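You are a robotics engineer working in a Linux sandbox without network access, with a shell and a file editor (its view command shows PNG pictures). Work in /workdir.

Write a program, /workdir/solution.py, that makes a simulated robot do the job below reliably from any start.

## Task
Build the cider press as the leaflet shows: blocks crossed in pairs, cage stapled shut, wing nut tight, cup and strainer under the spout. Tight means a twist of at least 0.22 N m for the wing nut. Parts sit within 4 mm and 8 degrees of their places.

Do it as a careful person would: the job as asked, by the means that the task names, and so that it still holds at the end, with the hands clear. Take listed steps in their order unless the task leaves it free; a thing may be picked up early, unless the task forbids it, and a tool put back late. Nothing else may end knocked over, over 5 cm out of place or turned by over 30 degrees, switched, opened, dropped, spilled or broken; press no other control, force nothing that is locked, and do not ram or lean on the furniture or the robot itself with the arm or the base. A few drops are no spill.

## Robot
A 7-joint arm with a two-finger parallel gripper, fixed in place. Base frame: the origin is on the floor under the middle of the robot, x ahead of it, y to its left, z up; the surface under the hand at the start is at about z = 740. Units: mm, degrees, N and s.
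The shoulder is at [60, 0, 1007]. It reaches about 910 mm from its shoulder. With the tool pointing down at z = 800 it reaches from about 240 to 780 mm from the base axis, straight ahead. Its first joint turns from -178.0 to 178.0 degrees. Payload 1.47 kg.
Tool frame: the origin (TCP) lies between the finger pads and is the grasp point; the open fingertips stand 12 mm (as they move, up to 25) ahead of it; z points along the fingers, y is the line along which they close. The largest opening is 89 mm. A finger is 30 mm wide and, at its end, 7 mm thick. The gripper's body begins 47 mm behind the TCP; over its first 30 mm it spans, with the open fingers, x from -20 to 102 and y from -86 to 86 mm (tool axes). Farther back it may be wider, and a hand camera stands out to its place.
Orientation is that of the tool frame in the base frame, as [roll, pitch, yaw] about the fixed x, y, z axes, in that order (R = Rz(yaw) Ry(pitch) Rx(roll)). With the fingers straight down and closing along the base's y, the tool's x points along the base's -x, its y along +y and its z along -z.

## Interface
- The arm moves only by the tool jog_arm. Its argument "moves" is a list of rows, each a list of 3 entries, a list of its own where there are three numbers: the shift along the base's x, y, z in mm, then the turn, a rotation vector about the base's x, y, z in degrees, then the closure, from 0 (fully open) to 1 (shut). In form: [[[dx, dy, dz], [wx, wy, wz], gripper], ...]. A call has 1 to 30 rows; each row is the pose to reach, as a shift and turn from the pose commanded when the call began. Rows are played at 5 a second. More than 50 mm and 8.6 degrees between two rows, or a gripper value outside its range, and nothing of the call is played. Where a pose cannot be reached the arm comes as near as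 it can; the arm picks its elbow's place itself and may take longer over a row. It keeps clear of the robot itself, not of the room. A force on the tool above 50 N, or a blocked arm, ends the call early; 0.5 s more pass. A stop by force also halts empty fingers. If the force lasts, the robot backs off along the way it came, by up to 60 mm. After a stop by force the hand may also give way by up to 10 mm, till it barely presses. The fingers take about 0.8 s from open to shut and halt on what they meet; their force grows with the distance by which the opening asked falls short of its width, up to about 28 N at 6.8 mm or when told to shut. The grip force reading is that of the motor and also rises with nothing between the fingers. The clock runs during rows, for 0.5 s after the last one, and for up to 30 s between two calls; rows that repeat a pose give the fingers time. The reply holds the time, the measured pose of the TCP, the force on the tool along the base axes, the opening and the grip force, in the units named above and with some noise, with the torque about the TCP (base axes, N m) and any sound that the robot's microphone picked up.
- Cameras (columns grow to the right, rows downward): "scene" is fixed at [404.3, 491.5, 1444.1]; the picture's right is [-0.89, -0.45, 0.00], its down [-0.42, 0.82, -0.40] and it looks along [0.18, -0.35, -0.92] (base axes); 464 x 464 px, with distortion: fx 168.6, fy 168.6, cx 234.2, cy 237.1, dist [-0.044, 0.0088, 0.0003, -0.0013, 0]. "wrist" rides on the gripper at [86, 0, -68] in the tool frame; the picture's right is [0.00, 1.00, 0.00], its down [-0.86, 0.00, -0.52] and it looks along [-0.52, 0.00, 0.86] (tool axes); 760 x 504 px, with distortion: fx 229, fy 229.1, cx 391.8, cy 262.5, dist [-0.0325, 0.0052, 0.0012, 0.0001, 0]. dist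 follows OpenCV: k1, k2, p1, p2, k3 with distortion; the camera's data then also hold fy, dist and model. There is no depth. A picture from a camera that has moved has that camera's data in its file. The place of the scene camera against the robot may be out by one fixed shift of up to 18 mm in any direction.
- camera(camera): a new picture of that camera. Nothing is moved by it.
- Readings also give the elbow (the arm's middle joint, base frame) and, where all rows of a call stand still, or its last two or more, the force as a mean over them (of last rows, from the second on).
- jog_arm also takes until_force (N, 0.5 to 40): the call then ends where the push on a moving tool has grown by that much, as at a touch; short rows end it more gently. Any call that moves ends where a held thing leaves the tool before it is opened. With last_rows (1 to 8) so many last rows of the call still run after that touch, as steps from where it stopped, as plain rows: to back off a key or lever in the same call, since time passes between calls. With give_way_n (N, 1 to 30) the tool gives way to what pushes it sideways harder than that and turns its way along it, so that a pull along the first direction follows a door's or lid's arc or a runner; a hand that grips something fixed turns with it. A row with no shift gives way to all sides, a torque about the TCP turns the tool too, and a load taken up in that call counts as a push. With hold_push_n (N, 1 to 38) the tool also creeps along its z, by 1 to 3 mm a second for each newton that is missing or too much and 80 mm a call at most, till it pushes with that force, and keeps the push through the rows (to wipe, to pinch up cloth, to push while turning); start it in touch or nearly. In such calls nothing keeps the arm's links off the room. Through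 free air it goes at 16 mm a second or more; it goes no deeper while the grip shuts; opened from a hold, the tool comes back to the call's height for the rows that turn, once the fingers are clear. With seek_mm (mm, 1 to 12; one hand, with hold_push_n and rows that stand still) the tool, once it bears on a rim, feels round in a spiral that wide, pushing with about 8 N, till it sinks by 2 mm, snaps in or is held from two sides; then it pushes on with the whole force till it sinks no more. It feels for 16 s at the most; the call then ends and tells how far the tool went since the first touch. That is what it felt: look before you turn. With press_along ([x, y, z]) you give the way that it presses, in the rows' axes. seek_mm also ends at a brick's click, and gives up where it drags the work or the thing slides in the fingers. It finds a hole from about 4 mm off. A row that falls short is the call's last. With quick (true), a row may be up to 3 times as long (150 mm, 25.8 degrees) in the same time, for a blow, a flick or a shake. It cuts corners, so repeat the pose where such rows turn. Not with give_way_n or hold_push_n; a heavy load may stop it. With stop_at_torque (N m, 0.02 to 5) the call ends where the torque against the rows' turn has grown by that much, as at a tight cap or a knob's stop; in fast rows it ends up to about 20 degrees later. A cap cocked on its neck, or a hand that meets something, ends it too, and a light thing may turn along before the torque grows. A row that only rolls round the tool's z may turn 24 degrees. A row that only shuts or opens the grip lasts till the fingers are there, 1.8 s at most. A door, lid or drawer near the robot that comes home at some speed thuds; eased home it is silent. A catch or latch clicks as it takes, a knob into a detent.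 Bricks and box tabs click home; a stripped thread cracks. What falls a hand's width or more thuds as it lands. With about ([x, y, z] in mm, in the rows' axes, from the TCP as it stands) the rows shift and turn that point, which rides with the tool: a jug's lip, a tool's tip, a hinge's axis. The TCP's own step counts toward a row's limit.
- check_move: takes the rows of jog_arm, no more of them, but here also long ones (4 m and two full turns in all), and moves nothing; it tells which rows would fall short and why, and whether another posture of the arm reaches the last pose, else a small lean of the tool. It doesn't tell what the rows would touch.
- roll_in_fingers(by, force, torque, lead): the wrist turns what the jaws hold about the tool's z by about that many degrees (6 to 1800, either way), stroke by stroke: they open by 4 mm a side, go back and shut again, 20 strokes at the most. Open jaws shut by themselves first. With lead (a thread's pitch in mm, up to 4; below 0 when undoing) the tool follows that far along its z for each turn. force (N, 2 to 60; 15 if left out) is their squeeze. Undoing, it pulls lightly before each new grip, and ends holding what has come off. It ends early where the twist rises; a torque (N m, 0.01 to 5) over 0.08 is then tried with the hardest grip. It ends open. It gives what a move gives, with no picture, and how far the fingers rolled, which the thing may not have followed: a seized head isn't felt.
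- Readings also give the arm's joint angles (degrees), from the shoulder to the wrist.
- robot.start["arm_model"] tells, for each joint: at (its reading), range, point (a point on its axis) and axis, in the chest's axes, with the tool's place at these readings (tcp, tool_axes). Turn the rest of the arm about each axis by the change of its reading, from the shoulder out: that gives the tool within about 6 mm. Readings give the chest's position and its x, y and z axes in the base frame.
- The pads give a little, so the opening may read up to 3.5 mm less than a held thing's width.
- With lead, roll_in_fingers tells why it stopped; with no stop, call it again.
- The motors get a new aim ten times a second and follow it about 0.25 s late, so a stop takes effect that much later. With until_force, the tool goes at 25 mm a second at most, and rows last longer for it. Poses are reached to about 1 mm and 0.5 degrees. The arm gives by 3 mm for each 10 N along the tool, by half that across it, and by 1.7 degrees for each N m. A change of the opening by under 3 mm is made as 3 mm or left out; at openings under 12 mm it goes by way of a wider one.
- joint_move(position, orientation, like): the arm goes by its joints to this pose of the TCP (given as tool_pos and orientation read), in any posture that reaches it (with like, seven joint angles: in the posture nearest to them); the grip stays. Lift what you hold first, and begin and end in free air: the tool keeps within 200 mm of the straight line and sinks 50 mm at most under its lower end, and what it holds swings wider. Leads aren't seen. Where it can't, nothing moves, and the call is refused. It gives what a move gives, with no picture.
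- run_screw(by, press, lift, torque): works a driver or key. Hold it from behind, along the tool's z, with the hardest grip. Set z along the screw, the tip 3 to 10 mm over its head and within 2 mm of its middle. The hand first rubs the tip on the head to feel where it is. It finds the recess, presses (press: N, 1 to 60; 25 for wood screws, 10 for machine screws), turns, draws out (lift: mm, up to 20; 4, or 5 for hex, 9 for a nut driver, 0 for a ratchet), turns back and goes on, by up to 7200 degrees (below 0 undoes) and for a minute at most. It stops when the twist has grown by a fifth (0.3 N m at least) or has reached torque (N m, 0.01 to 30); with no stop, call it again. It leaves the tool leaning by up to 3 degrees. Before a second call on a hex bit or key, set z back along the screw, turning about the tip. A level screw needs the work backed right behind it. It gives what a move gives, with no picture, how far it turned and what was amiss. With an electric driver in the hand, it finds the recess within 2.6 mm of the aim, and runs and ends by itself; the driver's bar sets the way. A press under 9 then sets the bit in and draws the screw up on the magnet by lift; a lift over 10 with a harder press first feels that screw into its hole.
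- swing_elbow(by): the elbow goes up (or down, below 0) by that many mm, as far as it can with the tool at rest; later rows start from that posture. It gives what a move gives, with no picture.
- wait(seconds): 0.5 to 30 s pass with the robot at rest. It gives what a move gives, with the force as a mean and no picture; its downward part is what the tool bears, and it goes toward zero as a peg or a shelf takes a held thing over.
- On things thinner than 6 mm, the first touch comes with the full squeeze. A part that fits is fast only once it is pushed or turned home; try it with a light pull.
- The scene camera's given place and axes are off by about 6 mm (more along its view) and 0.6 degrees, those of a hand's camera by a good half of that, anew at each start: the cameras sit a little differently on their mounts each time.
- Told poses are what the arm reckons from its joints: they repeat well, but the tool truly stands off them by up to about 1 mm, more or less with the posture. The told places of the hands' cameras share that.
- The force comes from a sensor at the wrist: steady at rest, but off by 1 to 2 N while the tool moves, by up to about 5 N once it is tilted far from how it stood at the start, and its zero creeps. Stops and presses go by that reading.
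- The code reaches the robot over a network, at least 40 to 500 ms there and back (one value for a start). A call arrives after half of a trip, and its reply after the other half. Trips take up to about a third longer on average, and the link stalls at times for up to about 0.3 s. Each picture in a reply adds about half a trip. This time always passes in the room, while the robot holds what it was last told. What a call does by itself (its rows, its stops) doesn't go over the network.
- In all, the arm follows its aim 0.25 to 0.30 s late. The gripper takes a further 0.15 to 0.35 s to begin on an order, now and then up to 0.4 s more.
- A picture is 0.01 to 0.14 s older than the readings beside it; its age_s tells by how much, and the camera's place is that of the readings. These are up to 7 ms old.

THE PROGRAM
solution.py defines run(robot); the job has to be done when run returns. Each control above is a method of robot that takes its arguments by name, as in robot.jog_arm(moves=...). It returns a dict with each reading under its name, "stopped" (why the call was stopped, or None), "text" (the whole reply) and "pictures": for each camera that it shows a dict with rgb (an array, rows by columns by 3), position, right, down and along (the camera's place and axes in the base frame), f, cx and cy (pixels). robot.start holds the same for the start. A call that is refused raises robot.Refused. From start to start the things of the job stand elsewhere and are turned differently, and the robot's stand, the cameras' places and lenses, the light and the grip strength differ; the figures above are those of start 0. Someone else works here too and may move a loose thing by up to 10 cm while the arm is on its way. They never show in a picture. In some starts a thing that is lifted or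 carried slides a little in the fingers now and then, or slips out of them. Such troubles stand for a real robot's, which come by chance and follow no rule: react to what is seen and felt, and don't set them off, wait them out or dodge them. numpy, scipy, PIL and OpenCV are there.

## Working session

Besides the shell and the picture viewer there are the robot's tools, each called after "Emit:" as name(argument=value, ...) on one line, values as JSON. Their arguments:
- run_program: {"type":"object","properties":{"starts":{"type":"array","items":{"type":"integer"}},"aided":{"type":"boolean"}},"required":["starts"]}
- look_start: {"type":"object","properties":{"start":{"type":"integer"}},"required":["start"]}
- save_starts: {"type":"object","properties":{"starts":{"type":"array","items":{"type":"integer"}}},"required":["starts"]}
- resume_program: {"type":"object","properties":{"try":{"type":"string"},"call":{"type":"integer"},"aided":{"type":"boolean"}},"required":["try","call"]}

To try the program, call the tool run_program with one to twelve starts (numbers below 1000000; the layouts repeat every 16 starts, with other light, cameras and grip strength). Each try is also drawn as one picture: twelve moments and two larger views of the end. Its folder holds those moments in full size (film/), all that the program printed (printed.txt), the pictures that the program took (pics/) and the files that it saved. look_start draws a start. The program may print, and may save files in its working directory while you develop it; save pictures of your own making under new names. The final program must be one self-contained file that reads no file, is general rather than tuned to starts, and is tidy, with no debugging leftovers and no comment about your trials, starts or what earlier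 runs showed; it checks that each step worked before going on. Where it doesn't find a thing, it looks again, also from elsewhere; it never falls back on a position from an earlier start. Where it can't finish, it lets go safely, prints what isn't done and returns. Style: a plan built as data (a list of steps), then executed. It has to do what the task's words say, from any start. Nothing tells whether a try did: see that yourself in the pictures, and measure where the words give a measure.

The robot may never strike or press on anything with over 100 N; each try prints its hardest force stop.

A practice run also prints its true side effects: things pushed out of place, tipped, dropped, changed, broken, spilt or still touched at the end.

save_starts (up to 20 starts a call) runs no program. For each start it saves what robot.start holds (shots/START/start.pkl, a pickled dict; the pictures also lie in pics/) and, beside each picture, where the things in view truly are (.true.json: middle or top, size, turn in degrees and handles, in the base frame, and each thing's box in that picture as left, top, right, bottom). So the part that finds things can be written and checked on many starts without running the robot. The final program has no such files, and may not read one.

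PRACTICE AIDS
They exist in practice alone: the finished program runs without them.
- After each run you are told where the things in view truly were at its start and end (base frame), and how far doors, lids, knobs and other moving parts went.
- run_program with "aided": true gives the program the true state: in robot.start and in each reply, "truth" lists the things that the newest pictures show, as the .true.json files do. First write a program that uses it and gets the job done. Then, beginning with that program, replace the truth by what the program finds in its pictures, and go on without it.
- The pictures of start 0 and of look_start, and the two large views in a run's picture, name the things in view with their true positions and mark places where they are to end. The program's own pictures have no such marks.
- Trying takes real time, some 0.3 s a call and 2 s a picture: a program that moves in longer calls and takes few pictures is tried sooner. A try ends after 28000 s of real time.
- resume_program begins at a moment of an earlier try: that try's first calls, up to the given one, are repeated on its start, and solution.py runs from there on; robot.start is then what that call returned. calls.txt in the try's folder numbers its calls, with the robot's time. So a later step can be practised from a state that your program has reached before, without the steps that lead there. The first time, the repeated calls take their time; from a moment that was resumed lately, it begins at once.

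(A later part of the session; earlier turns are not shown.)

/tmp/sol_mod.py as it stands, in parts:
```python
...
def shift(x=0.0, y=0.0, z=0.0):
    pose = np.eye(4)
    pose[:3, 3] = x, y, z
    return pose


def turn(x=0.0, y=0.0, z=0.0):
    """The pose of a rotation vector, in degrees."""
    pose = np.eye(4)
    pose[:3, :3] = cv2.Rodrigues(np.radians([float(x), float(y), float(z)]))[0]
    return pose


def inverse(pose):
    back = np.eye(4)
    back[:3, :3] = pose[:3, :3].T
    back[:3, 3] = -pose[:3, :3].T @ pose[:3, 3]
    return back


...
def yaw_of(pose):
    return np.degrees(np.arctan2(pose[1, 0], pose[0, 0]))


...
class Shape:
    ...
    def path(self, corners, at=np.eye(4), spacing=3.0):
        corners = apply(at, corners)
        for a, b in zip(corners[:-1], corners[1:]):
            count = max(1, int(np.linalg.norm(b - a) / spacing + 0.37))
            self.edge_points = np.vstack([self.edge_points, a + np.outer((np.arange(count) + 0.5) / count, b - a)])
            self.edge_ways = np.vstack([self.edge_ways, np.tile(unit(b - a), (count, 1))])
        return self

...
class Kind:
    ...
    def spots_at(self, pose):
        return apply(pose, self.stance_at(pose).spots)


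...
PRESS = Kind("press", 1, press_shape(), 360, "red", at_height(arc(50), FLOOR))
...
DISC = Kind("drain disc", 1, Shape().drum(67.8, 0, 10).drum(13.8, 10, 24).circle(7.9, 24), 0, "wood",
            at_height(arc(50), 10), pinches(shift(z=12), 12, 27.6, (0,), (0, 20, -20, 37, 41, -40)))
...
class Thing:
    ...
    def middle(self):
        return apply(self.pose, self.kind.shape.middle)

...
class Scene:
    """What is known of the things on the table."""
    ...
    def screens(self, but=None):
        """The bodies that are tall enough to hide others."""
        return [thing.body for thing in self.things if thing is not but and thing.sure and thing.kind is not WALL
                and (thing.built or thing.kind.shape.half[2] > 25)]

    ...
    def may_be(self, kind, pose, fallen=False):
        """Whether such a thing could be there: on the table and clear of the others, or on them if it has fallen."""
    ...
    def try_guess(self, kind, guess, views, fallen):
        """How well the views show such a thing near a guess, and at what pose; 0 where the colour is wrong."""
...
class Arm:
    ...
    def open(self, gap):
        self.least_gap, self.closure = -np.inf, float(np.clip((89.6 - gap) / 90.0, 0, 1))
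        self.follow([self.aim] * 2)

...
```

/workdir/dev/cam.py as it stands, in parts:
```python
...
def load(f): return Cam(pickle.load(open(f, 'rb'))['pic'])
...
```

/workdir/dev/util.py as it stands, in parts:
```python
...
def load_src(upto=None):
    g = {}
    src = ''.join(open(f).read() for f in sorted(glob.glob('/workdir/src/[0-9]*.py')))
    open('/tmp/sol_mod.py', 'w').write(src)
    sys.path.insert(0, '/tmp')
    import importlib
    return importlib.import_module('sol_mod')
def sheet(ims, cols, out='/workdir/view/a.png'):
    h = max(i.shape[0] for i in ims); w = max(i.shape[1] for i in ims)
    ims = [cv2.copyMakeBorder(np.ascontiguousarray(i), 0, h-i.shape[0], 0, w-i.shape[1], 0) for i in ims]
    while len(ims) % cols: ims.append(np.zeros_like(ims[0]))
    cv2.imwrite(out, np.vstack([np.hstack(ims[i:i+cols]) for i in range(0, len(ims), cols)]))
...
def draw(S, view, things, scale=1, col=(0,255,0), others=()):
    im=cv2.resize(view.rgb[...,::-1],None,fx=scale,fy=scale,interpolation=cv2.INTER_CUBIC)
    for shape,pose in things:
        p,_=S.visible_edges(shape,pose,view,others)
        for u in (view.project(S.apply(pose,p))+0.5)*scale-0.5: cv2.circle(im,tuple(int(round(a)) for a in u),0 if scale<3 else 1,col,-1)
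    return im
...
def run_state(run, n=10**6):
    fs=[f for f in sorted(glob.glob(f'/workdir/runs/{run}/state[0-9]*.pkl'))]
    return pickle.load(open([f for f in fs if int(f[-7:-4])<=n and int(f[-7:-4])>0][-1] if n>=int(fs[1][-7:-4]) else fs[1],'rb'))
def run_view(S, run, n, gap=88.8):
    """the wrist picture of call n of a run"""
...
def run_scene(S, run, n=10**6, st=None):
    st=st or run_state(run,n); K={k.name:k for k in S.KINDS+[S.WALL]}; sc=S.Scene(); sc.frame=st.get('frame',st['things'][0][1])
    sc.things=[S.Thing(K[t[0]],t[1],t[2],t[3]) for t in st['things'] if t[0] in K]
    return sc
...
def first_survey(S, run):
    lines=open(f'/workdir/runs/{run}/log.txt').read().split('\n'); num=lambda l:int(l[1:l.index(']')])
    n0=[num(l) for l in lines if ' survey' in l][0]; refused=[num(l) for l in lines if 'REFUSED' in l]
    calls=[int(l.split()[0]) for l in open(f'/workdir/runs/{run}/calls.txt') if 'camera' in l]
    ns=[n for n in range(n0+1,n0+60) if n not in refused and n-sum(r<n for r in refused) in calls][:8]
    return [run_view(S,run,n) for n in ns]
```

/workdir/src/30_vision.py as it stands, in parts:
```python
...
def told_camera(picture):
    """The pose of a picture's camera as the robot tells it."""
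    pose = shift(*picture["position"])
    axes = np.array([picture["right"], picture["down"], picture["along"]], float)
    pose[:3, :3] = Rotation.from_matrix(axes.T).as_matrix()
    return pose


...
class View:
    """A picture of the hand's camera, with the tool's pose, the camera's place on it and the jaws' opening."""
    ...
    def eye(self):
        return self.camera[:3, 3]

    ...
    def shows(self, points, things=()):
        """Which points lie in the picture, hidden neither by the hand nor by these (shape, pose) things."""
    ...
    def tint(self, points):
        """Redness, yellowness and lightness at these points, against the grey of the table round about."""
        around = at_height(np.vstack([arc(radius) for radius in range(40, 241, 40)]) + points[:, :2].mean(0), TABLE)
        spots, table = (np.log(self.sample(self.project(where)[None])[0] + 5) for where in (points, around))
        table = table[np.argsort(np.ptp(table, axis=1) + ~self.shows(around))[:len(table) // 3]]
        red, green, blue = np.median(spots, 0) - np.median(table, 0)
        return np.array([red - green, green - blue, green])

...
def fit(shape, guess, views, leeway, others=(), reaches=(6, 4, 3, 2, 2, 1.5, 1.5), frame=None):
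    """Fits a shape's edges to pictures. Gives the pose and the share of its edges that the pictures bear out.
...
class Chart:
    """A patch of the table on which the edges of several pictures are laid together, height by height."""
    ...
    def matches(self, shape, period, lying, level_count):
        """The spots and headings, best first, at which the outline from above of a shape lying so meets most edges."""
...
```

Emit:
run_program(starts=[73,74,75,76,77,78,79,80,81,82,83,84])

```text
start 73: the program ran to its end; ended at 1146 s after 618 calls; force stops 0; side effects: none; picture: runs/029_start73/film.png
truly, at the start (base frame, mm): drain disc middle [353.0, 153.0, 752.0], turned 94.0 degrees; half-moon board middle [373.0, 320.0, 753.0], turned -178.0 degrees; half-moon board middle [646.0, 386.0, 753.0], turned -84.0 degrees; press block middle [478.0, 308.0, 750.0], turned 133.0 degrees; press block middle [455.0, 433.0, 750.0], turned -104.0 degrees; press block middle [730.0, 512.0, 750.0], turned 163.0 degrees; press block middle [303.0, 382.0, 750.0], turned -96.0 degrees; press block middle [469.0, 563.0, 750.0], turned 87.0 degrees; press block middle [520.0, 172.0, 750.0], turned -167.0 degrees; cage half middle [755.0, 32.0, 787.0], turned -167.0 degrees; cage half middle [593.0, -298.0, 787.0], turned -90.0 degrees; cage staple middle [375.0, -433.0, 746.0], turned 58.0 degrees; cage staple middle [434.0, -293.0, 746.0], turned 77.0 degrees; red pressure plate middle [660.0, -526.0, 749.0], turned 83.0 degrees; thrust washer middle [490.0, -399.0, 750.0], turned -122.0 degrees; juice cup middle [663.0, -187.0, 767.0], turned -10.0 degrees
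truly, at the end (base frame, mm): half-moon board middle [510.0, -44.0, 867.0], turned -90.0 degrees; press block middle [512.0, 17.0, 910.0], turned -179.0 degrees; press block middle [510.0, -38.0, 910.0], turned -180.0 degrees; press block middle [539.0, -10.0, 930.0], turned 90.0 degrees; press block middle [483.0, -11.0, 930.0], turned 90.0 degrees; cage half middle [510.0, -51.0, 891.0], turned -90.0 degrees; cage half middle [510.0, 31.0, 891.0], turned 90.0 degrees; cage staple middle [419.0, -10.0, 926.0], turned 90.0 degrees; cage staple middle [601.0, -10.0, 926.0], turned 90.0 degrees; red pressure plate middle [509.0, -9.0, 949.0], turned 53.0 degrees; thrust washer middle [510.0, -11.0, 960.0], turned -120.0 degrees; juice cup middle [511.0, -130.0, 783.0], turned 89.0 degrees; juice strainer middle [511.0, -142.0, 810.0], turned -90.0 degrees; wing nut middle [510.0, -10.0, 980.0], turned -128.0 degrees; washer peg middle [490.0, -399.0, 748.0], turned -122.0 degrees; staple holder middle [629.0, -420.0, 756.0], turned -90.0 degrees
the cider press is built

start 74: the program ran to its end; ended at 1241 s after 671 calls; force stops 0; side effects: none; picture: runs/029_start74/film.png
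truly, at the start (base frame, mm): drain disc middle [278.0, 384.0, 752.0], turned -94.0 degrees; half-moon board middle [358.0, 519.0, 753.0], turned -93.0 degrees; half-moon board middle [520.0, 482.0, 753.0], turned 92.0 degrees; press block middle [316.0, 646.0, 750.0], turned -41.0 degrees; press block middle [217.0, 685.0, 750.0], turned -102.0 degrees; press block middle [240.0, 537.0, 750.0], turned 81.0 degrees; press block middle [406.0, 637.0, 750.0], turned 81.0 degrees; press block middle [572.0, 618.0, 750.0], turned -92.0 degrees; press block middle [660.0, 524.0, 750.0], turned 120.0 degrees; cage half middle [485.0, 326.0, 787.0], turned 76.0 degrees; cage half middle [602.0, 114.0, 787.0], turned -45.0 degrees; cage staple middle [368.0, -340.0, 746.0], turned -53.0 degrees; cage staple middle [515.0, -390.0, 746.0], turned 47.0 degrees; red pressure plate middle [320.0, -210.0, 749.0], turned 152.0 degrees; thrust washer middle [302.0, -317.0, 750.0], turned -93.0 degrees; juice cup middle [254.0, 113.0, 767.0], turned 179.0 degrees
truly, at the end (base frame, mm): half-moon board middle [411.0, 174.0, 867.0], turned 90.0 degrees; half-moon board middle [411.0, 106.0, 867.0], turned -89.0 degrees; press block middle [382.0, 141.0, 890.0], turned 91.0 degrees; press block middle [413.0, 168.0, 910.0], turned 180.0 degrees; press block middle [438.0, 140.0, 890.0], turned 91.0 degrees; press block middle [410.0, 112.0, 910.0], turned 0.0 degrees; press block middle [439.0, 140.0, 930.0], turned -90.0 degrees; press block middle [382.0, 142.0, 930.0], turned 90.0 degrees; cage half middle [410.0, 182.0, 891.0], turned 90.0 degrees; cage half middle [410.0, 99.0, 891.0], turned -90.0 degrees; cage staple middle [501.0, 140.0, 926.0], turned 90.0 degrees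; cage staple middle [319.0, 141.0, 926.0], turned 91.0 degrees; red pressure plate middle [410.0, 140.0, 949.0], turned -172.0 degrees; thrust washer middle [409.0, 140.0, 960.0], turned -63.0 degrees; juice cup middle [409.0, -4.0, 783.0], turned -89.0 degrees; juice strainer middle [410.0, 8.0, 810.0], turned 135.0 degrees
staple 2: the staple has slid too far in the fingers
the cider press is built

start 75: the program ran to its end; ended at 1360 s after 702 calls; force stops 0; side effects: none; picture: runs/029_start75/film.png
truly, at the start (base frame, mm): drain disc middle [364.0, 224.0, 752.0], turned 167.0 degrees; half-moon board middle [357.0, 356.0, 753.0], turned -91.0 degrees; half-moon board middle [803.0, 246.0, 753.0], turned -82.0 degrees; press block middle [296.0, 571.0, 750.0], turned 77.0 degrees; press block middle [386.0, 445.0, 750.0], turned 14.0 degrees; press block middle [383.0, 541.0, 750.0], turned -146.0 degrees; press block middle [747.0, 436.0, 750.0], turned -97.0 degrees; press block middle [504.0, 510.0, 750.0], turned -84.0 degrees; press block middle [576.0, 417.0, 750.0], turned 81.0 degrees; cage half middle [567.0, 191.0, 787.0], turned 88.0 degrees; cage half middle [664.0, 56.0, 787.0], turned -66.0 degrees; cage staple middle [309.0, -315.0, 746.0], turned 47.0 degrees; cage staple middle [453.0, -428.0, 746.0], turned -145.0 degrees; red pressure plate middle [580.0, -270.0, 749.0], turned -17.0 degrees; thrust washer middle [351.0, -479.0, 750.0], turned -101.0 degrees; juice cup middle [434.0, -313.0, 767.0], turned 134.0 degrees
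truly, at the end (base frame, mm): half-moon board middle [460.0, -44.0, 867.0], turned -90.0 degrees; press block middle [462.0, 18.0, 910.0], turned -179.0 degrees; press block middle [489.0, -13.0, 930.0], turned 85.0 degrees; press block middle [433.0, -9.0, 930.0], turned -95.0 degrees; press block middle [461.0, -38.0, 910.0], turned 180.0 degrees; cage half middle [461.0, 31.0, 891.0], turned 90.0 degrees; cage half middle [460.0, -52.0, 891.0], turned -90.0 degrees; cage staple middle [369.0, -10.0, 926.0], turned 90.0 degrees; cage staple middle [550.0, -10.0, 926.0], turned -90.0 degrees; red pressure plate middle [461.0, -11.0, 949.0], turned -24.0 degrees; thrust washer middle [460.0, -11.0, 960.0], turned -103.0 degrees; juice cup middle [460.0, -153.0, 783.0], turned -89.0 degrees; juice strainer middle [460.0, -142.0, 810.0], turned 7.0 degrees; wing nut middle [460.0, -10.0, 980.0], turned 50.0 degrees; staple holder middle [580.0, -420.0, 756.0], turned -90.0 degrees
block 4: the block isn't where it was seen
staple 1: it slipped out of the fingers
staple 1: it slipped out of the fingers
the cider press is built

start 76: the program ran to its end; ended at 1268 s after 615 calls; force stops 0; side effects: none; picture: runs/029_start76/film.png
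truly, at the start (base frame, mm): drain disc middle [321.0, 447.0, 752.0], turned -47.0 degrees; half-moon board middle [183.0, 409.0, 753.0], turned 45.0 degrees; half-moon board middle [336.0, 765.0, 753.0], turned -14.0 degrees; press block middle [-3.0, 571.0, 750.0], turned 100.0 degrees; press block middle [192.0, 587.0, 750.0], turned -50.0 degrees; press block middle [259.0, 627.0, 750.0], turned -92.0 degrees; press block middle [44.0, 683.0, 750.0], turned 87.0 degrees; press block middle [507.0, 594.0, 750.0], turned -142.0 degrees; press block middle [140.0, 811.0, 750.0], turned 91.0 degrees; cage half middle [575.0, 468.0, 787.0], turned -58.0 degrees; cage half middle [654.0, 216.0, 787.0], turned -24.0 degrees; cage staple middle [700.0, -38.0, 746.0], turned -97.0 degrees; red pressure plate middle [887.0, -166.0, 749.0], turned -66.0 degrees; thrust washer middle [661.0, -141.0, 750.0], turned -48.0 degrees; juice cup middle [728.0, 95.0, 767.0], turned 119.0 degrees; juice strainer middle [581.0, 28.0, 748.0], turned -152.0 degrees
truly, at the end (base frame, mm): half-moon board middle [451.0, 342.0, 867.0], turned 135.0 degrees; half-moon board middle [498.0, 294.0, 867.0], turned -45.0 degrees; press block middle [453.0, 300.0, 890.0], turned -44.0 degrees; press block middle [454.0, 338.0, 910.0], turned -135.0 degrees; press block middle [494.0, 298.0, 910.0], turned 45.0 degrees; press block middle [454.0, 299.0, 930.0], turned 135.0 degrees; press block middle [494.0, 338.0, 930.0], turned -45.0 degrees; cage half middle [504.0, 289.0, 891.0], turned -45.0 degrees; cage half middle [445.0, 348.0, 891.0], turned 135.0 degrees; cage staple middle [539.0, 383.0, 926.0], turned 135.0 degrees; cage staple middle [410.0, 254.0, 926.0], turned 135.0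 degrees; red pressure plate middle [474.0, 318.0, 949.0], turned -5.0 degrees; thrust washer middle [475.0, 318.0, 960.0], turned -48.0 degrees; juice cup middle [576.0, 216.0, 783.0], turned -45.0 degrees; juice strainer middle [567.0, 226.0, 810.0], turned -152.0 degrees; wing nut middle [474.0, 318.0, 980.0], turned 113.0 degrees
the cider press is built

start 77: the program ran to its end; ended at 1720 s after 839 calls; force stops 0; side effects: none; picture: runs/029_start77/film.png
truly, at the start (base frame, mm): drain disc middle [250.0, 214.0, 752.0], turned 111.0 degrees; half-moon board middle [285.0, 417.0, 753.0], turned 101.0 degrees; half-moon board middle [422.0, 254.0, 753.0], turned 147.0 degrees; press block middle [264.0, 534.0, 750.0], turned 72.0 degrees; press block middle [445.0, 383.0, 750.0], turned 24.0 degrees; press block middle [415.0, 545.0, 750.0], turned -127.0 degrees; press block middle [562.0, 369.0, 750.0], turned 43.0 degrees; press block middle [655.0, 606.0, 750.0], turned -82.0 degrees; press block middle [581.0, 622.0, 750.0], turned 124.0 degrees; cage half middle [562.0, 132.0, 787.0], turned -178.0 degrees; cage half middle [499.0, -220.0, 787.0], turned -89.0 degrees; cage staple middle [268.0, -383.0, 746.0], turned -40.0 degrees; cage staple middle [531.0, -463.0, 746.0], turned 78.0 degrees; red pressure plate middle [367.0, -388.0, 749.0], turned 79.0 degrees; thrust washer middle [254.0, -463.0, 750.0], turned -119.0 degrees; juice cup middle [320.0, -174.0, 767.0], turned 148.0 degrees
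truly, at the end (base frame, mm): half-moon board middle [411.0, 74.0, 867.0], turned 91.0 degrees; half-moon board middle [411.0, 6.0, 867.0], turned -90.0 degrees; press block middle [411.0, 12.0, 910.0], turned -180.0 degrees; press block middle [411.0, 68.0, 910.0], turned 0.0 degrees; press block middle [438.0, 40.0, 930.0], turned 90.0 degrees; press block middle [381.0, 40.0, 930.0], turned 90.0 degrees; cage half middle [410.0, -2.0, 891.0], turned -90.0 degrees; cage half middle [409.0, 83.0, 891.0], turned 91.0 degrees; cage staple middle [501.0, 42.0, 926.0], turned 90.0 degrees; cage staple middle [319.0, 38.0, 926.0], turned 90.0 degrees; red pressure plate middle [409.0, 39.0, 949.0], turned 78.0 degrees; thrust washer middle [410.0, 39.0, 960.0], turned -112.0 degrees; juice cup middle [410.0, -104.0, 783.0], turned -90.0 degrees; juice strainer middle [411.0, -92.0, 810.0], turned 91.0 degrees; wing nut middle [410.0, 40.0, 980.0], turned 57.0 degrees; staple holder middle [530.0, -370.0, 756.0], turned -90.0 degrees
block 3: it slipped out of the fingers
block 3: the grip on the block failed
block 4: it slipped out of the fingers
block 4: the grip on the block failed
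cage half 2: it slipped out of the fingers
cage half 2: the cage half has slid too far in the fingers
staple 2: the staple has slid too far in the fingers
staple 2: it slipped out of the fingers
the cider press is built

start 78: the program ran to its end; ended at 1152 s after 635 calls; force stops 0; side effects: none; picture: runs/029_start78/film.png
truly, at the start (base frame, mm): drain disc middle [352.0, 159.0, 752.0], turned -81.0 degrees; half-moon board middle [286.0, 303.0, 753.0], turned -83.0 degrees; half-moon board middle [568.0, 359.0, 753.0], turned 88.0 degrees; press block middle [432.0, 305.0, 750.0], turned 72.0 degrees; press block middle [352.0, 493.0, 750.0], turned 99.0 degrees; press block middle [257.0, 419.0, 750.0], turned -150.0 degrees; press block middle [433.0, 469.0, 750.0], turned 100.0 degrees; press block middle [662.0, 112.0, 750.0], turned -9.0 degrees; press block middle [723.0, 355.0, 750.0], turned -160.0 degrees; cage half middle [600.0, -78.0, 787.0], turned 23.0 degrees; cage half middle [388.0, -312.0, 787.0], turned -79.0 degrees; cage staple middle [537.0, -542.0, 746.0], turned -2.0 degrees; cage staple middle [419.0, -638.0, 746.0], turned 161.0 degrees; red pressure plate middle [398.0, -498.0, 749.0], turned 82.0 degrees; thrust washer middle [277.0, -560.0, 750.0], turned -61.0 degrees; juice cup middle [235.0, -83.0, 767.0], turned -166.0 degrees
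truly, at the end (base frame, mm): half-moon board middle [411.0, -95.0, 867.0], turned -91.0 degrees; press block middle [410.0, -32.0, 910.0], turned 0.0 degrees; press block middle [411.0, -89.0, 910.0], turned -180.0 degrees; press block middle [382.0, -60.0, 930.0], turned -90.0 degrees; press block middle [438.0, -60.0, 930.0], turned 90.0 degrees; cage half middle [409.0, -102.0, 891.0], turned -90.0 degrees; cage half middle [410.0, -19.0, 891.0], turned 90.0 degrees; cage staple middle [501.0, -61.0, 926.0], turned 89.0 degrees; cage staple middle [319.0, -61.0, 926.0], turned 89.0 degrees; red pressure plate middle [410.0, -61.0, 949.0], turned 82.0 degrees; thrust washer middle [409.0, -60.0, 960.0], turned -69.0 degrees; juice cup middle [410.0, -204.0, 783.0], turned -90.0 degrees; juice strainer middle [410.0, -192.0, 810.0], turned -31.0 degrees; wing nut middle [410.0, -60.0, 980.0], turned -127.0 degrees; staple holder middle [529.0, -471.0, 756.0], turned -90.0 degrees
block 3: the block isn't where it was seen
the cider press is built

start 79: the program ran to its end; ended at 1216 s after 630 calls; force stops 0; side effects: none; picture: runs/029_start79/film.png
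truly, at the start (base frame, mm): drain disc middle [463.0, 191.0, 752.0], turned 109.0 degrees; half-moon board middle [469.0, 365.0, 753.0], turned 116.0 degrees; half-moon board middle [611.0, 278.0, 753.0], turned 168.0 degrees; press block middle [363.0, 405.0, 750.0], turned -92.0 degrees; press block middle [410.0, 514.0, 750.0], turned -144.0 degrees; press block middle [298.0, 527.0, 750.0], turned 96.0 degrees; press block middle [524.0, 518.0, 750.0], turned -120.0 degrees; press block middle [639.0, 422.0, 750.0], turned -96.0 degrees; press block middle [726.0, 457.0, 750.0], turned -21.0 degrees; cage half middle [726.0, 39.0, 787.0], turned 173.0 degrees; cage half middle [600.0, -272.0, 787.0], turned -90.0 degrees; cage staple middle [459.0, -556.0, 746.0], turned 62.0 degrees; cage staple middle [673.0, -168.0, 746.0], turned -134.0 degrees; red pressure plate middle [508.0, -388.0, 749.0], turned -65.0 degrees; thrust washer middle [461.0, -489.0, 750.0], turned -106.0 degrees; juice cup middle [371.0, -188.0, 767.0], turned 123.0 degrees
truly, at the end (base frame, mm): half-moon board middle [511.0, -45.0, 867.0], turned -90.0 degrees; press block middle [510.0, 18.0, 910.0], turned 180.0 degrees; press block middle [510.0, -38.0, 910.0], turned 180.0 degrees; press block middle [483.0, -10.0, 930.0], turned -90.0 degrees; press block middle [538.0, -10.0, 930.0], turned -90.0 degrees; cage half middle [509.0, -51.0, 891.0], turned -90.0 degrees; cage half middle [509.0, 31.0, 891.0], turned 90.0 degrees; cage staple middle [418.0, -10.0, 926.0], turned 90.0 degrees; cage staple middle [600.0, -10.0, 926.0], turned -90.0 degrees; red pressure plate middle [510.0, -11.0, 949.0], turned -67.0 degrees; thrust washer middle [510.0, -11.0, 960.0],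 turned -113.0 degrees; juice cup middle [510.0, -154.0, 783.0], turned -90.0 degrees; juice strainer middle [510.0, -143.0, 810.0], turned -146.0 degrees; wing nut middle [510.0, -10.0, 980.0], turned -118.0 degrees; staple holder middle [630.0, -420.0, 756.0], turned -90.0 degrees; cider press leaflet middle [834.0, -333.0, 873.0], turned -88.0 degrees
the cider press is built

start 80: the program ran to its end; ended at 1306 s after 608 calls; force stops 0; side effects: none; picture: runs/029_start80/film.png
truly, at the start (base frame, mm): drain disc middle [372.0, 309.0, 752.0], turned -131.0 degrees; half-moon board middle [335.0, 476.0, 753.0], turned -71.0 degrees; half-moon board middle [620.0, 414.0, 753.0], turned -69.0 degrees; press block middle [312.0, 597.0, 750.0], turned -106.0 degrees; press block middle [610.0, 553.0, 750.0], turned 90.0 degrees; press block middle [532.0, 255.0, 750.0], turned 117.0 degrees; press block middle [480.0, 608.0, 750.0], turned -95.0 degrees; press block middle [556.0, 605.0, 750.0], turned -100.0 degrees; press block middle [421.0, 597.0, 750.0], turned -108.0 degrees; cage half middle [671.0, 176.0, 787.0], turned -32.0 degrees; cage half middle [502.0, -143.0, 787.0], turned -77.0 degrees; cage staple middle [622.0, 20.0, 746.0], turned -90.0 degrees; cage staple middle [422.0, -407.0, 746.0], turned 127.0 degrees; red pressure plate middle [371.0, -278.0, 749.0], turned 67.0 degrees; thrust washer middle [304.0, -382.0, 750.0], turned -106.0 degrees; juice cup middle [342.0, -155.0, 767.0], turned -73.0 degrees
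truly, at the end (base frame, mm): half-moon board middle [461.0, 56.0, 867.0], turned -90.0 degrees; press block middle [432.0, 90.0, 930.0], turned -90.0 degrees; press block middle [460.0, 61.0, 910.0], turned 180.0 degrees; press block middle [488.0, 90.0, 930.0], turned -90.0 degrees; press block middle [460.0, 118.0, 910.0], turned 180.0 degrees; cage half middle [460.0, 48.0, 891.0], turned -90.0 degrees; cage half middle [460.0, 132.0, 891.0], turned 90.0 degrees; cage staple middle [369.0, 91.0, 926.0], turned 90.0 degrees; cage staple middle [551.0, 91.0, 926.0], turned 89.0 degrees; red pressure plate middle [459.0, 90.0, 949.0], turned 67.0 degrees; thrust washer middle [459.0, 89.0, 960.0], turned -114.0 degrees; juice cup middle [460.0, -54.0, 783.0], turned -90.0 degrees; juice strainer middle [460.0, -42.0, 810.0], turned -74.0 degrees; wing nut middle [460.0, 90.0, 980.0], turned 55.0 degrees; staple holder middle [579.0, -320.0, 756.0], turned -90.0 degrees; cider press leaflet middle [774.0, -255.0, 873.0], turned -90.0 degrees
the cider press is built

start 81: the program ran to its end; ended at 1732 s after 1936 calls; force stops 0; side effects: none; picture: runs/029_start81/film.png
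truly, at the start (base frame, mm): drain disc middle [272.0, 129.0, 752.0], turned -13.0 degrees; half-moon board middle [279.0, 286.0, 753.0], turned -88.0 degrees; half-moon board middle [463.0, 490.0, 753.0], turned 130.0 degrees; press block middle [482.0, 367.0, 750.0], turned -26.0 degrees; press block middle [295.0, 508.0, 750.0], turned -2.0 degrees; press block middle [276.0, 412.0, 750.0], turned -179.0 degrees; press block middle [519.0, 147.0, 750.0], turned -18.0 degrees; press block middle [706.0, 310.0, 750.0], turned -3.0 degrees; press block middle [707.0, 161.0, 750.0], turned -166.0 degrees; cage half middle [583.0, -61.0, 787.0], turned 7.0 degrees; cage half middle [343.0, -310.0, 787.0], turned 81.0 degrees; cage staple middle [397.0, -522.0, 746.0], turned -135.0 degrees; cage staple middle [565.0, -389.0, 746.0], turned 120.0 degrees; red pressure plate middle [527.0, -581.0, 749.0], turned 40.0 degrees; thrust washer middle [297.0, -582.0, 750.0], turned -121.0 degrees; juice cup middle [255.0, -135.0, 767.0], turned 142.0 degrees
truly, at the end (base frame, mm): drain disc middle [272.0, 129.0, 752.0], turned -13.0 degrees; half-moon board middle [279.0, 286.0, 753.0], turned -88.0 degrees; half-moon board middle [463.0, 490.0, 753.0], turned 130.0 degrees; press block middle [482.0, 367.0, 750.0], turned -26.0 degrees; press block middle [295.0, 508.0, 750.0], turned -2.0 degrees; press block middle [276.0, 412.0, 750.0], turned -179.0 degrees; press block middle [519.0, 147.0, 750.0], turned -18.0 degrees; press block middle [706.0, 310.0, 750.0], turned -3.0 degrees; press block middle [707.0, 161.0, 750.0], turned -166.0 degrees; cage half middle [583.0, -61.0, 787.0], turned 7.0 degrees; cage half middle [343.0, -310.0, 787.0], turned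 81.0 degrees; cage staple middle [397.0, -522.0, 746.0], turned -135.0 degrees; cage staple middle [565.0, -389.0, 746.0], turned 120.0 degrees; red pressure plate middle [527.0, -581.0, 749.0], turned 40.0 degrees; thrust washer middle [297.0, -582.0, 750.0], turned -121.0 degrees; juice cup middle [255.0, -135.0, 767.0], turned 142.0 degrees
drain disc: no drain disc is to be found
drain disc: no drain disc is to be found
drain disc: no drain disc is to be found
drain disc: no drain disc is to be found
drain disc: no drain disc is to be found
drain disc: no drain disc is to be found
drain disc: no drain disc is to be found
drain disc: no drain disc is to be found
drain disc: no drain disc is to be found
drain disc: no drain disc is to be found
drain disc: no drain disc is to be found
drain disc: no drain disc is to be found
drain disc: no drain disc is to be found
drain disc: no drain disc is to be found
drain disc: no drain disc is to be found
drain disc: no drain disc is to be found
drain disc: no drain disc is to be found
drain disc: no drain disc is to be found
drain disc: no drain disc is to be found
drain disc: no drain disc is to be found
drain disc: no drain disc is to be found
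drain disc: no drain disc is to be found
drain disc: no drain disc is to be found
drain disc: no drain disc is to be found
drain disc: no drain disc is to be found
drain disc: no drain disc is to be found
drain disc: no drain disc is to be found
drain disc: no drain disc is to be found
drain disc: no drain disc is to be found
drain disc: no drain disc is to be found
drain disc: no drain disc is to be found
drain disc: no drain disc is to be found
drain disc: no drain disc is to be found
drain disc: no drain disc is to be found
drain disc: no drain disc is to be found
drain disc: no drain disc is to be found
drain disc: no drain disc is to be found
drain disc: no drain disc is to be found
drain disc: no drain disc is to be found
drain disc: no drain disc is to be found
not done: drain disc, half-moon board 1, half-moon board 2, block 1, block 2, block 3, block 4, block 5, block 6, cage half 1, cage half 2, staple 1, staple 2, pressure plate, washer, wing nut, wing nut tight, cup, strainer

start 82: the program ran to its end; ended at 1298 s after 693 calls; force stops 0; side effects: none; picture: runs/029_start82/film.png
truly, at the start (base frame, mm): drain disc middle [299.0, 283.0, 752.0], turned -154.0 degrees; half-moon board middle [494.0, 277.0, 753.0], turned 46.0 degrees; half-moon board middle [674.0, 545.0, 753.0], turned -151.0 degrees; press block middle [341.0, 470.0, 750.0], turned -89.0 degrees; press block middle [285.0, 547.0, 750.0], turned 83.0 degrees; press block middle [469.0, 466.0, 750.0], turned 153.0 degrees; press block middle [373.0, 656.0, 750.0], turned 32.0 degrees; press block middle [479.0, 567.0, 750.0], turned 4.0 degrees; press block middle [633.0, 378.0, 750.0], turned -175.0 degrees; cage half middle [683.0, 264.0, 787.0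], turned 76.0 degrees; cage half middle [528.0, -160.0, 787.0], turned 109.0 degrees; cage staple middle [650.0, 35.0, 746.0], turned 141.0 degrees; cage staple middle [471.0, -403.0, 746.0], turned -178.0 degrees; red pressure plate middle [359.0, -312.0, 749.0], turned -178.0 degrees; thrust washer middle [389.0, -448.0, 750.0], turned -68.0 degrees; juice cup middle [319.0, 41.0, 767.0], turned 15.0 degrees
truly, at the end (base frame, mm): half-moon board middle [460.0, 56.0, 867.0], turned -90.0 degrees; press block middle [460.0, 118.0, 910.0], turned 180.0 degrees; press block middle [488.0, 90.0, 930.0], turned -90.0 degrees; press block middle [432.0, 90.0, 930.0], turned 90.0 degrees; press block middle [460.0, 61.0, 910.0], turned 180.0 degrees; cage half middle [461.0, 49.0, 891.0], turned -90.0 degrees; cage half middle [461.0, 132.0, 891.0], turned 90.0 degrees; cage staple middle [371.0, 91.0, 926.0], turned 90.0 degrees; cage staple middle [552.0, 90.0, 926.0], turned 90.0 degrees; red pressure plate middle [461.0, 89.0, 949.0], turned -178.0 degrees; thrust washer middle [460.0, 89.0, 960.0], turned -67.0 degrees; juice cup middle [461.0, -53.0, 783.0], turned -90.0 degrees; juice strainer middle [461.0, -42.0, 810.0], turned -95.0 degrees; wing nut middle [460.0, 90.0, 980.0], turned 58.0 degrees; staple holder middle [579.0, -320.0, 756.0], turned -90.0 degrees
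drain disc: it slipped out of the fingers
half-moon board 2: it slipped out of the fingers
cage half 2: it slipped out of the fingers
staple 1: it slipped out of the fingers
the cider press is built

start 83: the program ran to its end; ended at 1133 s after 651 calls; force stops 0; side effects: none; picture: runs/029_start83/film.png
truly, at the start (base frame, mm): drain disc middle [293.0, 224.0, 752.0], turned 19.0 degrees; half-moon board middle [283.0, 392.0, 753.0], turned -94.0 degrees; half-moon board middle [471.0, 368.0, 753.0], turned 130.0 degrees; press block middle [247.0, 520.0, 750.0], turned -108.0 degrees; press block middle [303.0, 613.0, 750.0], turned -89.0 degrees; press block middle [345.0, 498.0, 750.0], turned -37.0 degrees; press block middle [591.0, 557.0, 750.0], turned 32.0 degrees; press block middle [503.0, 560.0, 750.0], turned -85.0 degrees; press block middle [687.0, 392.0, 750.0], turned 100.0 degrees; cage half middle [662.0, 184.0, 787.0], turned -25.0 degrees; cage half middle [494.0, -190.0, 787.0], turned -69.0 degrees; cage staple middle [238.0, -500.0, 746.0], turned 26.0 degrees; cage staple middle [421.0, -491.0, 746.0], turned 108.0 degrees; red pressure plate middle [402.0, -354.0, 749.0], turned 103.0 degrees; thrust washer middle [242.0, -435.0, 750.0], turned -119.0 degrees; juice cup middle [309.0, -224.0, 767.0], turned -138.0 degrees
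truly, at the end (base frame, mm): half-moon board middle [410.0, 74.0, 867.0], turned 90.0 degrees; half-moon board middle [411.0, 6.0, 867.0], turned -89.0 degrees; press block middle [410.0, 67.0, 910.0], turned 180.0 degrees; press block middle [438.0, 40.0, 930.0], turned 90.0 degrees; press block middle [411.0, 11.0, 910.0], turned 0.0 degrees; press block middle [383.0, 40.0, 930.0], turned 90.0 degrees; cage half middle [409.0, -1.0, 891.0], turned -90.0 degrees; cage half middle [410.0, 82.0, 891.0], turned 90.0 degrees; cage staple middle [500.0, 40.0, 926.0], turned 89.0 degrees; cage staple middle [319.0, 41.0, 926.0], turned 90.0 degrees; red pressure plate middle [410.0, 40.0, 949.0], turned 113.0 degrees; thrust washer middle [410.0, 39.0, 960.0], turned -112.0 degrees; juice cup middle [410.0, -104.0, 783.0], turned -90.0 degrees; juice strainer middle [410.0, -92.0, 810.0], turned 85.0 degrees; wing nut middle [410.0, 40.0, 980.0], turned -125.0 degrees; staple holder middle [530.0, -370.0, 756.0], turned -90.0 degrees
the cider press is built

start 84: the program ran to its end; ended at 1029 s after 577 calls; force stops 0; side effects: none; picture: runs/029_start84/film.png
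truly, at the start (base frame, mm): drain disc middle [323.0, 186.0, 752.0], turned -85.0 degrees; half-moon board middle [590.0, 499.0, 753.0], turned -72.0 degrees; half-moon board middle [478.0, 298.0, 753.0], turned -144.0 degrees; press block middle [339.0, 363.0, 750.0], turned -97.0 degrees; press block middle [291.0, 490.0, 750.0], turned -108.0 degrees; press block middle [374.0, 541.0, 750.0], turned -82.0 degrees; press block middle [424.0, 495.0, 750.0], turned -95.0 degrees; press block middle [658.0, 285.0, 750.0], turned -12.0 degrees; press block middle [805.0, 285.0, 750.0], turned 146.0 degrees; cage half middle [699.0, 31.0, 787.0], turned 87.0 degrees; cage half middle [594.0, -187.0, 787.0], turned -43.0 degrees; cage staple middle [470.0, -408.0, 746.0], turned -73.0 degrees; cage staple middle [479.0, -336.0, 746.0], turned 99.0 degrees; red pressure plate middle [291.0, -366.0, 749.0], turned 38.0 degrees; thrust washer middle [394.0, -364.0, 750.0], turned -100.0 degrees; juice cup middle [406.0, -219.0, 768.0], turned 83.0 degrees
truly, at the end (base frame, mm): half-moon board middle [459.0, -44.0, 867.0], turned -90.0 degrees; press block middle [460.0, -39.0, 910.0], turned -180.0 degrees; press block middle [460.0, 18.0, 910.0], turned 180.0 degrees; press block middle [432.0, -12.0, 930.0], turned 90.0 degrees; press block middle [488.0, -9.0, 930.0], turned 90.0 degrees; cage half middle [460.0, -51.0, 891.0], turned -90.0 degrees; cage half middle [459.0, 32.0, 891.0], turned 90.0 degrees; cage staple middle [368.0, -10.0, 926.0], turned 91.0 degrees; cage staple middle [550.0, -9.0, 926.0], turned -89.0 degrees; red pressure plate middle [459.0, -10.0, 949.0], turned 38.0 degrees; thrust washer middle [460.0, -11.0, 960.0], turned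 -100.0 degrees; juice cup middle [460.0, -154.0, 783.0], turned -90.0 degrees; juice strainer middle [459.0, -142.0, 810.0], turned 171.0 degrees; wing nut middle [460.0, -10.0, 980.0], turned -111.0 degrees; washer peg middle [394.0, -364.0, 748.0], turned -100.0 degrees; staple holder middle [579.0, -420.0, 756.0], turned -90.0 degrees
the cider press is built
```

```bash
cd /workdir; head -12 runs/029_start81/log.txt | cut -c1-220; echo; awk '/STEP cup/,/STEP strainer/' runs/029_start73/log.txt | cut -c1-170; grep -n "cup" runs/029_start73/log.txt | grep -E 'update' | cut -c1-250
```

```text
[0] STEP look round t=0 real=0
[12]  survey
[15] REFUSED joint_move it found no way there; nothing moved
[17] REFUSED joint_move it found no way there; nothing moved
[18] REFUSED joint_move it found no way there; nothing moved
[19] REFUSED joint_move it found no way there; nothing moved
[20] REFUSED joint_move it found no way there; nothing moved
[22] REFUSED joint_move it found no way there; nothing moved
[22] SETBACK in travel : the arm finds no way there
[23] REFUSED joint_move it found no way there; nothing moved
[25] REFUSED joint_move it found no way there; nothing moved
[26] REFUSED joint_move it found no way there; nothing moved

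[573] STEP cup t=1058 real=2195
[575]  take cup [ 651.4 -182.4  740.5] 173 lean 12 -> 12 skew 0 w 54 cost 2.4 
[579]    jog_arm {'until_force': 10} [ 649.6 -183.8  841.7] F [-0.2 -0.8  0.7] gap 76.0 
[580]    locate cup [ 1.1 -0.5 -0.2] [ 0.2 -0.2 -2.3] sup 0.66
[581]    jog_arm {'until_force': 8} [ 650.2 -184.4  796. ] F [-0.3 -0.8  0.8] gap 76.0 
[583]   gap 53.4 of 54
[583]   route 20 [101, 100, 100, 100, 100, 158, 188]
[585]    swing_elbow {'by': 60} [ 581.1 -192.6  868.1] F [-0.3 -0.7 -0.5] gap 53.4 
[587]    swing_elbow {'by': 60} [ 511.2 -174.8  927.8] F [-0.2 -0.7 -0.5] gap 53.4 
[587]   skim True q [-38.6  12.3  15.1 107.6   5.2  69.8  39.1]
[588]    held cup [-0.1 -0.2 -0.1] [-0.2  0.3 -0.2] 
[590]    jog_arm {'until_force': 10} [ 510.3 -174.7  851. ] F [-0.3 -0.7 -0.3] gap 53.4 
[591]    held cup [-0.  -0.2 -0.1] [-0.  -1.3  0. ] 
[593]    jog_arm {'until_force': 8} [ 511.1 -141.9  812.5] F [-0.8 -1.   1.3] gap 53.4 
[593]   lowered, short by [-0.8  0.  -0.8] [-0.2  0.2 -0.3] offset [0.3 0.8 0.8]
[596]    locate cup [-0.1  0.4  0.1] [ 0.1  0.  -0.6] sup 0.64
[596]    locate cup [-0.3  0.3 -0.4] [ 0.1  0.4 -0.5] sup 0.65
[597]   placed off [0.8 0.7 0.2] [ 0.1  0.  -0.3]
[597] STEP strainer t=1106 real=2268
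```

```bash
cd /workdir; cat > dev/t_81.py <<'E'
import sys; sys.path.insert(0,'/workdir/dev')
from util import *
S=load_src(); np.set_printoptions(precision=2,suppress=True,linewidth=190)
run='029_start81'; views=first_survey(S,run); sc=run_scene(S,run,60)
print([(t.kind.name,t.middle[:2].round()) for t in sc.things])
p=S.shift(272,129,740); ims=[]
for v in views:
    sp=S.DISC.spots_at(p)
    if v.shows(sp).mean()>0.3:
        print(v.shows(sp,sc.screens()).mean(), v.tint(sp), S.fit(S.DISC.shape,p,[v],(5,5,.5,.1,.1,5),sc.screens(),(4,3,2,2,1.5))[1], np.linalg.norm(v.eye-p[:3,3]))
        ims.append(v.rgb[...,::-1])
print(sc.may_be(S.DISC,p), sc.try_guess(S.DISC,p,views,False)[0])
sheet(ims[:2],2)
E
python3 dev/t_81.py
```

```text
[('press', array([409., -28.])), ('cage half', array([ 341., -309.])), ('half-moon board', array([461., 489.])), ('staple rest', array([ 528., -469.])), ('pressure plate', array([ 524., -580.])), ('cup', array([ 254., -135.])), ('block', array([292., 508.])), ('strainer', array([ 376., -429.])), ('washer', array([ 294., -581.])), ('wing nut', array([ 303., -698.])), ('staple', array([ 396., -524.])), ('staple', array([ 563., -389.])), ('wall', array([-131.,  -59.])), ('half-moon board', array([278., 287.])), ('block', array([275., 412.])), ('block', array([481., 367.])), ('block', array([517., 148.])), ('block', array([ 25., 367.])), ('block', array([ 600., -116.]))]
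0.88 [0.2  0.31 0.13] 0.6347298 774.3885584862159
0.92 [0.26 0.42 0.03] 0.8142595 766.0820565086221
False 0.0
```

View /workdir/view/a.png

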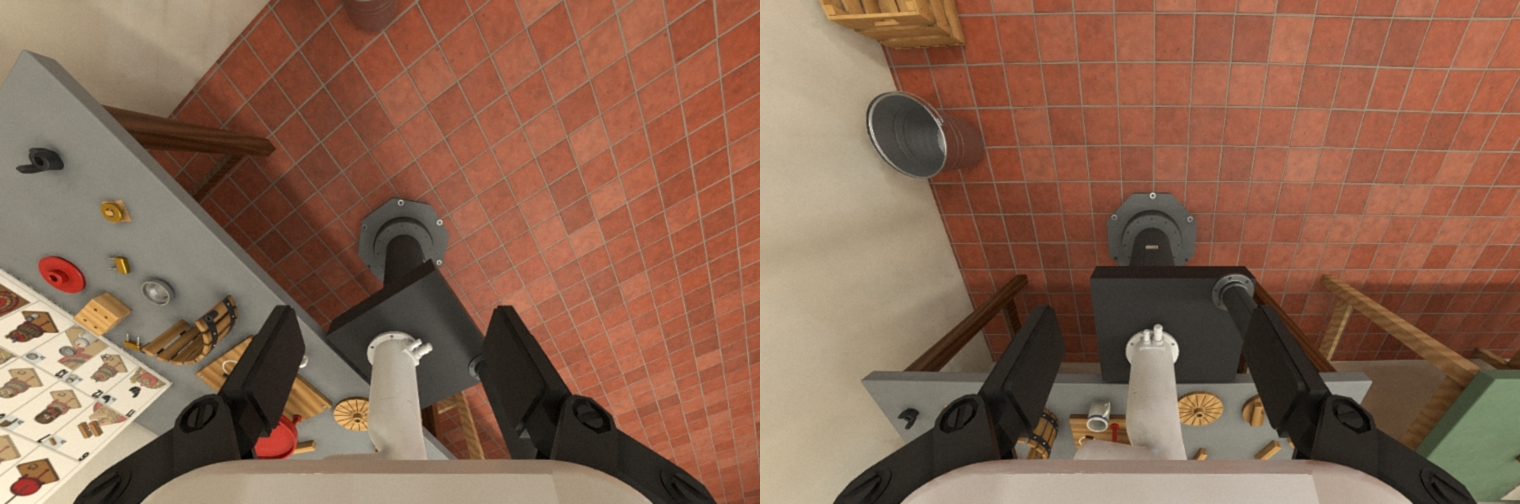

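```bash
cd /workdir; cat > dev/t_81b.py <<'E'
import sys; sys.path.insert(0,'/workdir/dev')
from util import *
S=load_src(); np.set_printoptions(precision=2,suppress=True,linewidth=190)
def first_view(run):
    f=sorted(glob.glob(f'/workdir/runs/{run}/pics/000*_wrist.png'))[0]
    p=json.load(open(f[:-3]+'json')); p['rgb']=cv2.imread(f)[...,::-1]
    told=run_state(run,0)['told']; return S.View(p,S.told_camera(p)@S.inverse(told),told,88.8)
ims=[]
for run in ('029_start81','027_start65'):
    v=first_view(run); sc=S.Scene(); ch=S.Chart(S.shift(400,0,740),(400,650),[v],[])
    for k,(spot,score) in enumerate(ch.matches(S.PRESS.shape,360,np.eye(4),2)):
        r=[sc.try_guess(S.PRESS,spot@S.turn(z=a),[v],False) for a in (0,180)]
        print(run,spot[:2,3],round(S.yaw_of(spot)),'%.2f'%score,[('%.2f'%s,round(S.yaw_of(p))) for s,p in r])
        if k==0: ims.append(draw(S,v,[(S.PRESS.shape,max(r,key=lambda x:x[0])[1])]))
        if k>2: break
run='029_start73'
for n,g in ((575,88.8),(580,76),(596,63)):
    v=run_view(S,run,n,g); ims.append(v.rgb[...,::-1])
sheet([ims[0],ims[2],ims[3],ims[4]],2)
E
python3 dev/t_81b.py; grep -h "locate cup" runs/02[1279]_*/log.txt | grep -o 'sup.*' | sort | uniq -c | tr '\n' ' '
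```

```text
029_start81 [406. -56.] -90 0.53 [('0.53', -90), ('0.57', 90)]
027_start65 [408. -62.] -90 0.73 [('0.88', -90), ('0.70', 90)]
      1 sup 0.64       1 sup 0.65       1 sup 0.66       1 sup 0.67       1 sup 0.68       3 sup 0.69       1 sup 0.73       2 sup 0.74       1 sup 0.75       1 sup 0.76       1 sup 0.77       3 sup 0.78       4 sup 0.79       3 sup 0.80       6 sup 0.81       7 sup 0.82       4 sup 0.83       7 sup 0.84      11 sup 0.85       6 sup 0.86       6 sup 0.87       2 sup 0.88       2 sup 0.89       2 sup 0.90       5 sup 0.91       4 sup 0.92       7 sup 0.93       8 sup 0.94       1 sup 0.95       2 sup 0.96 
```

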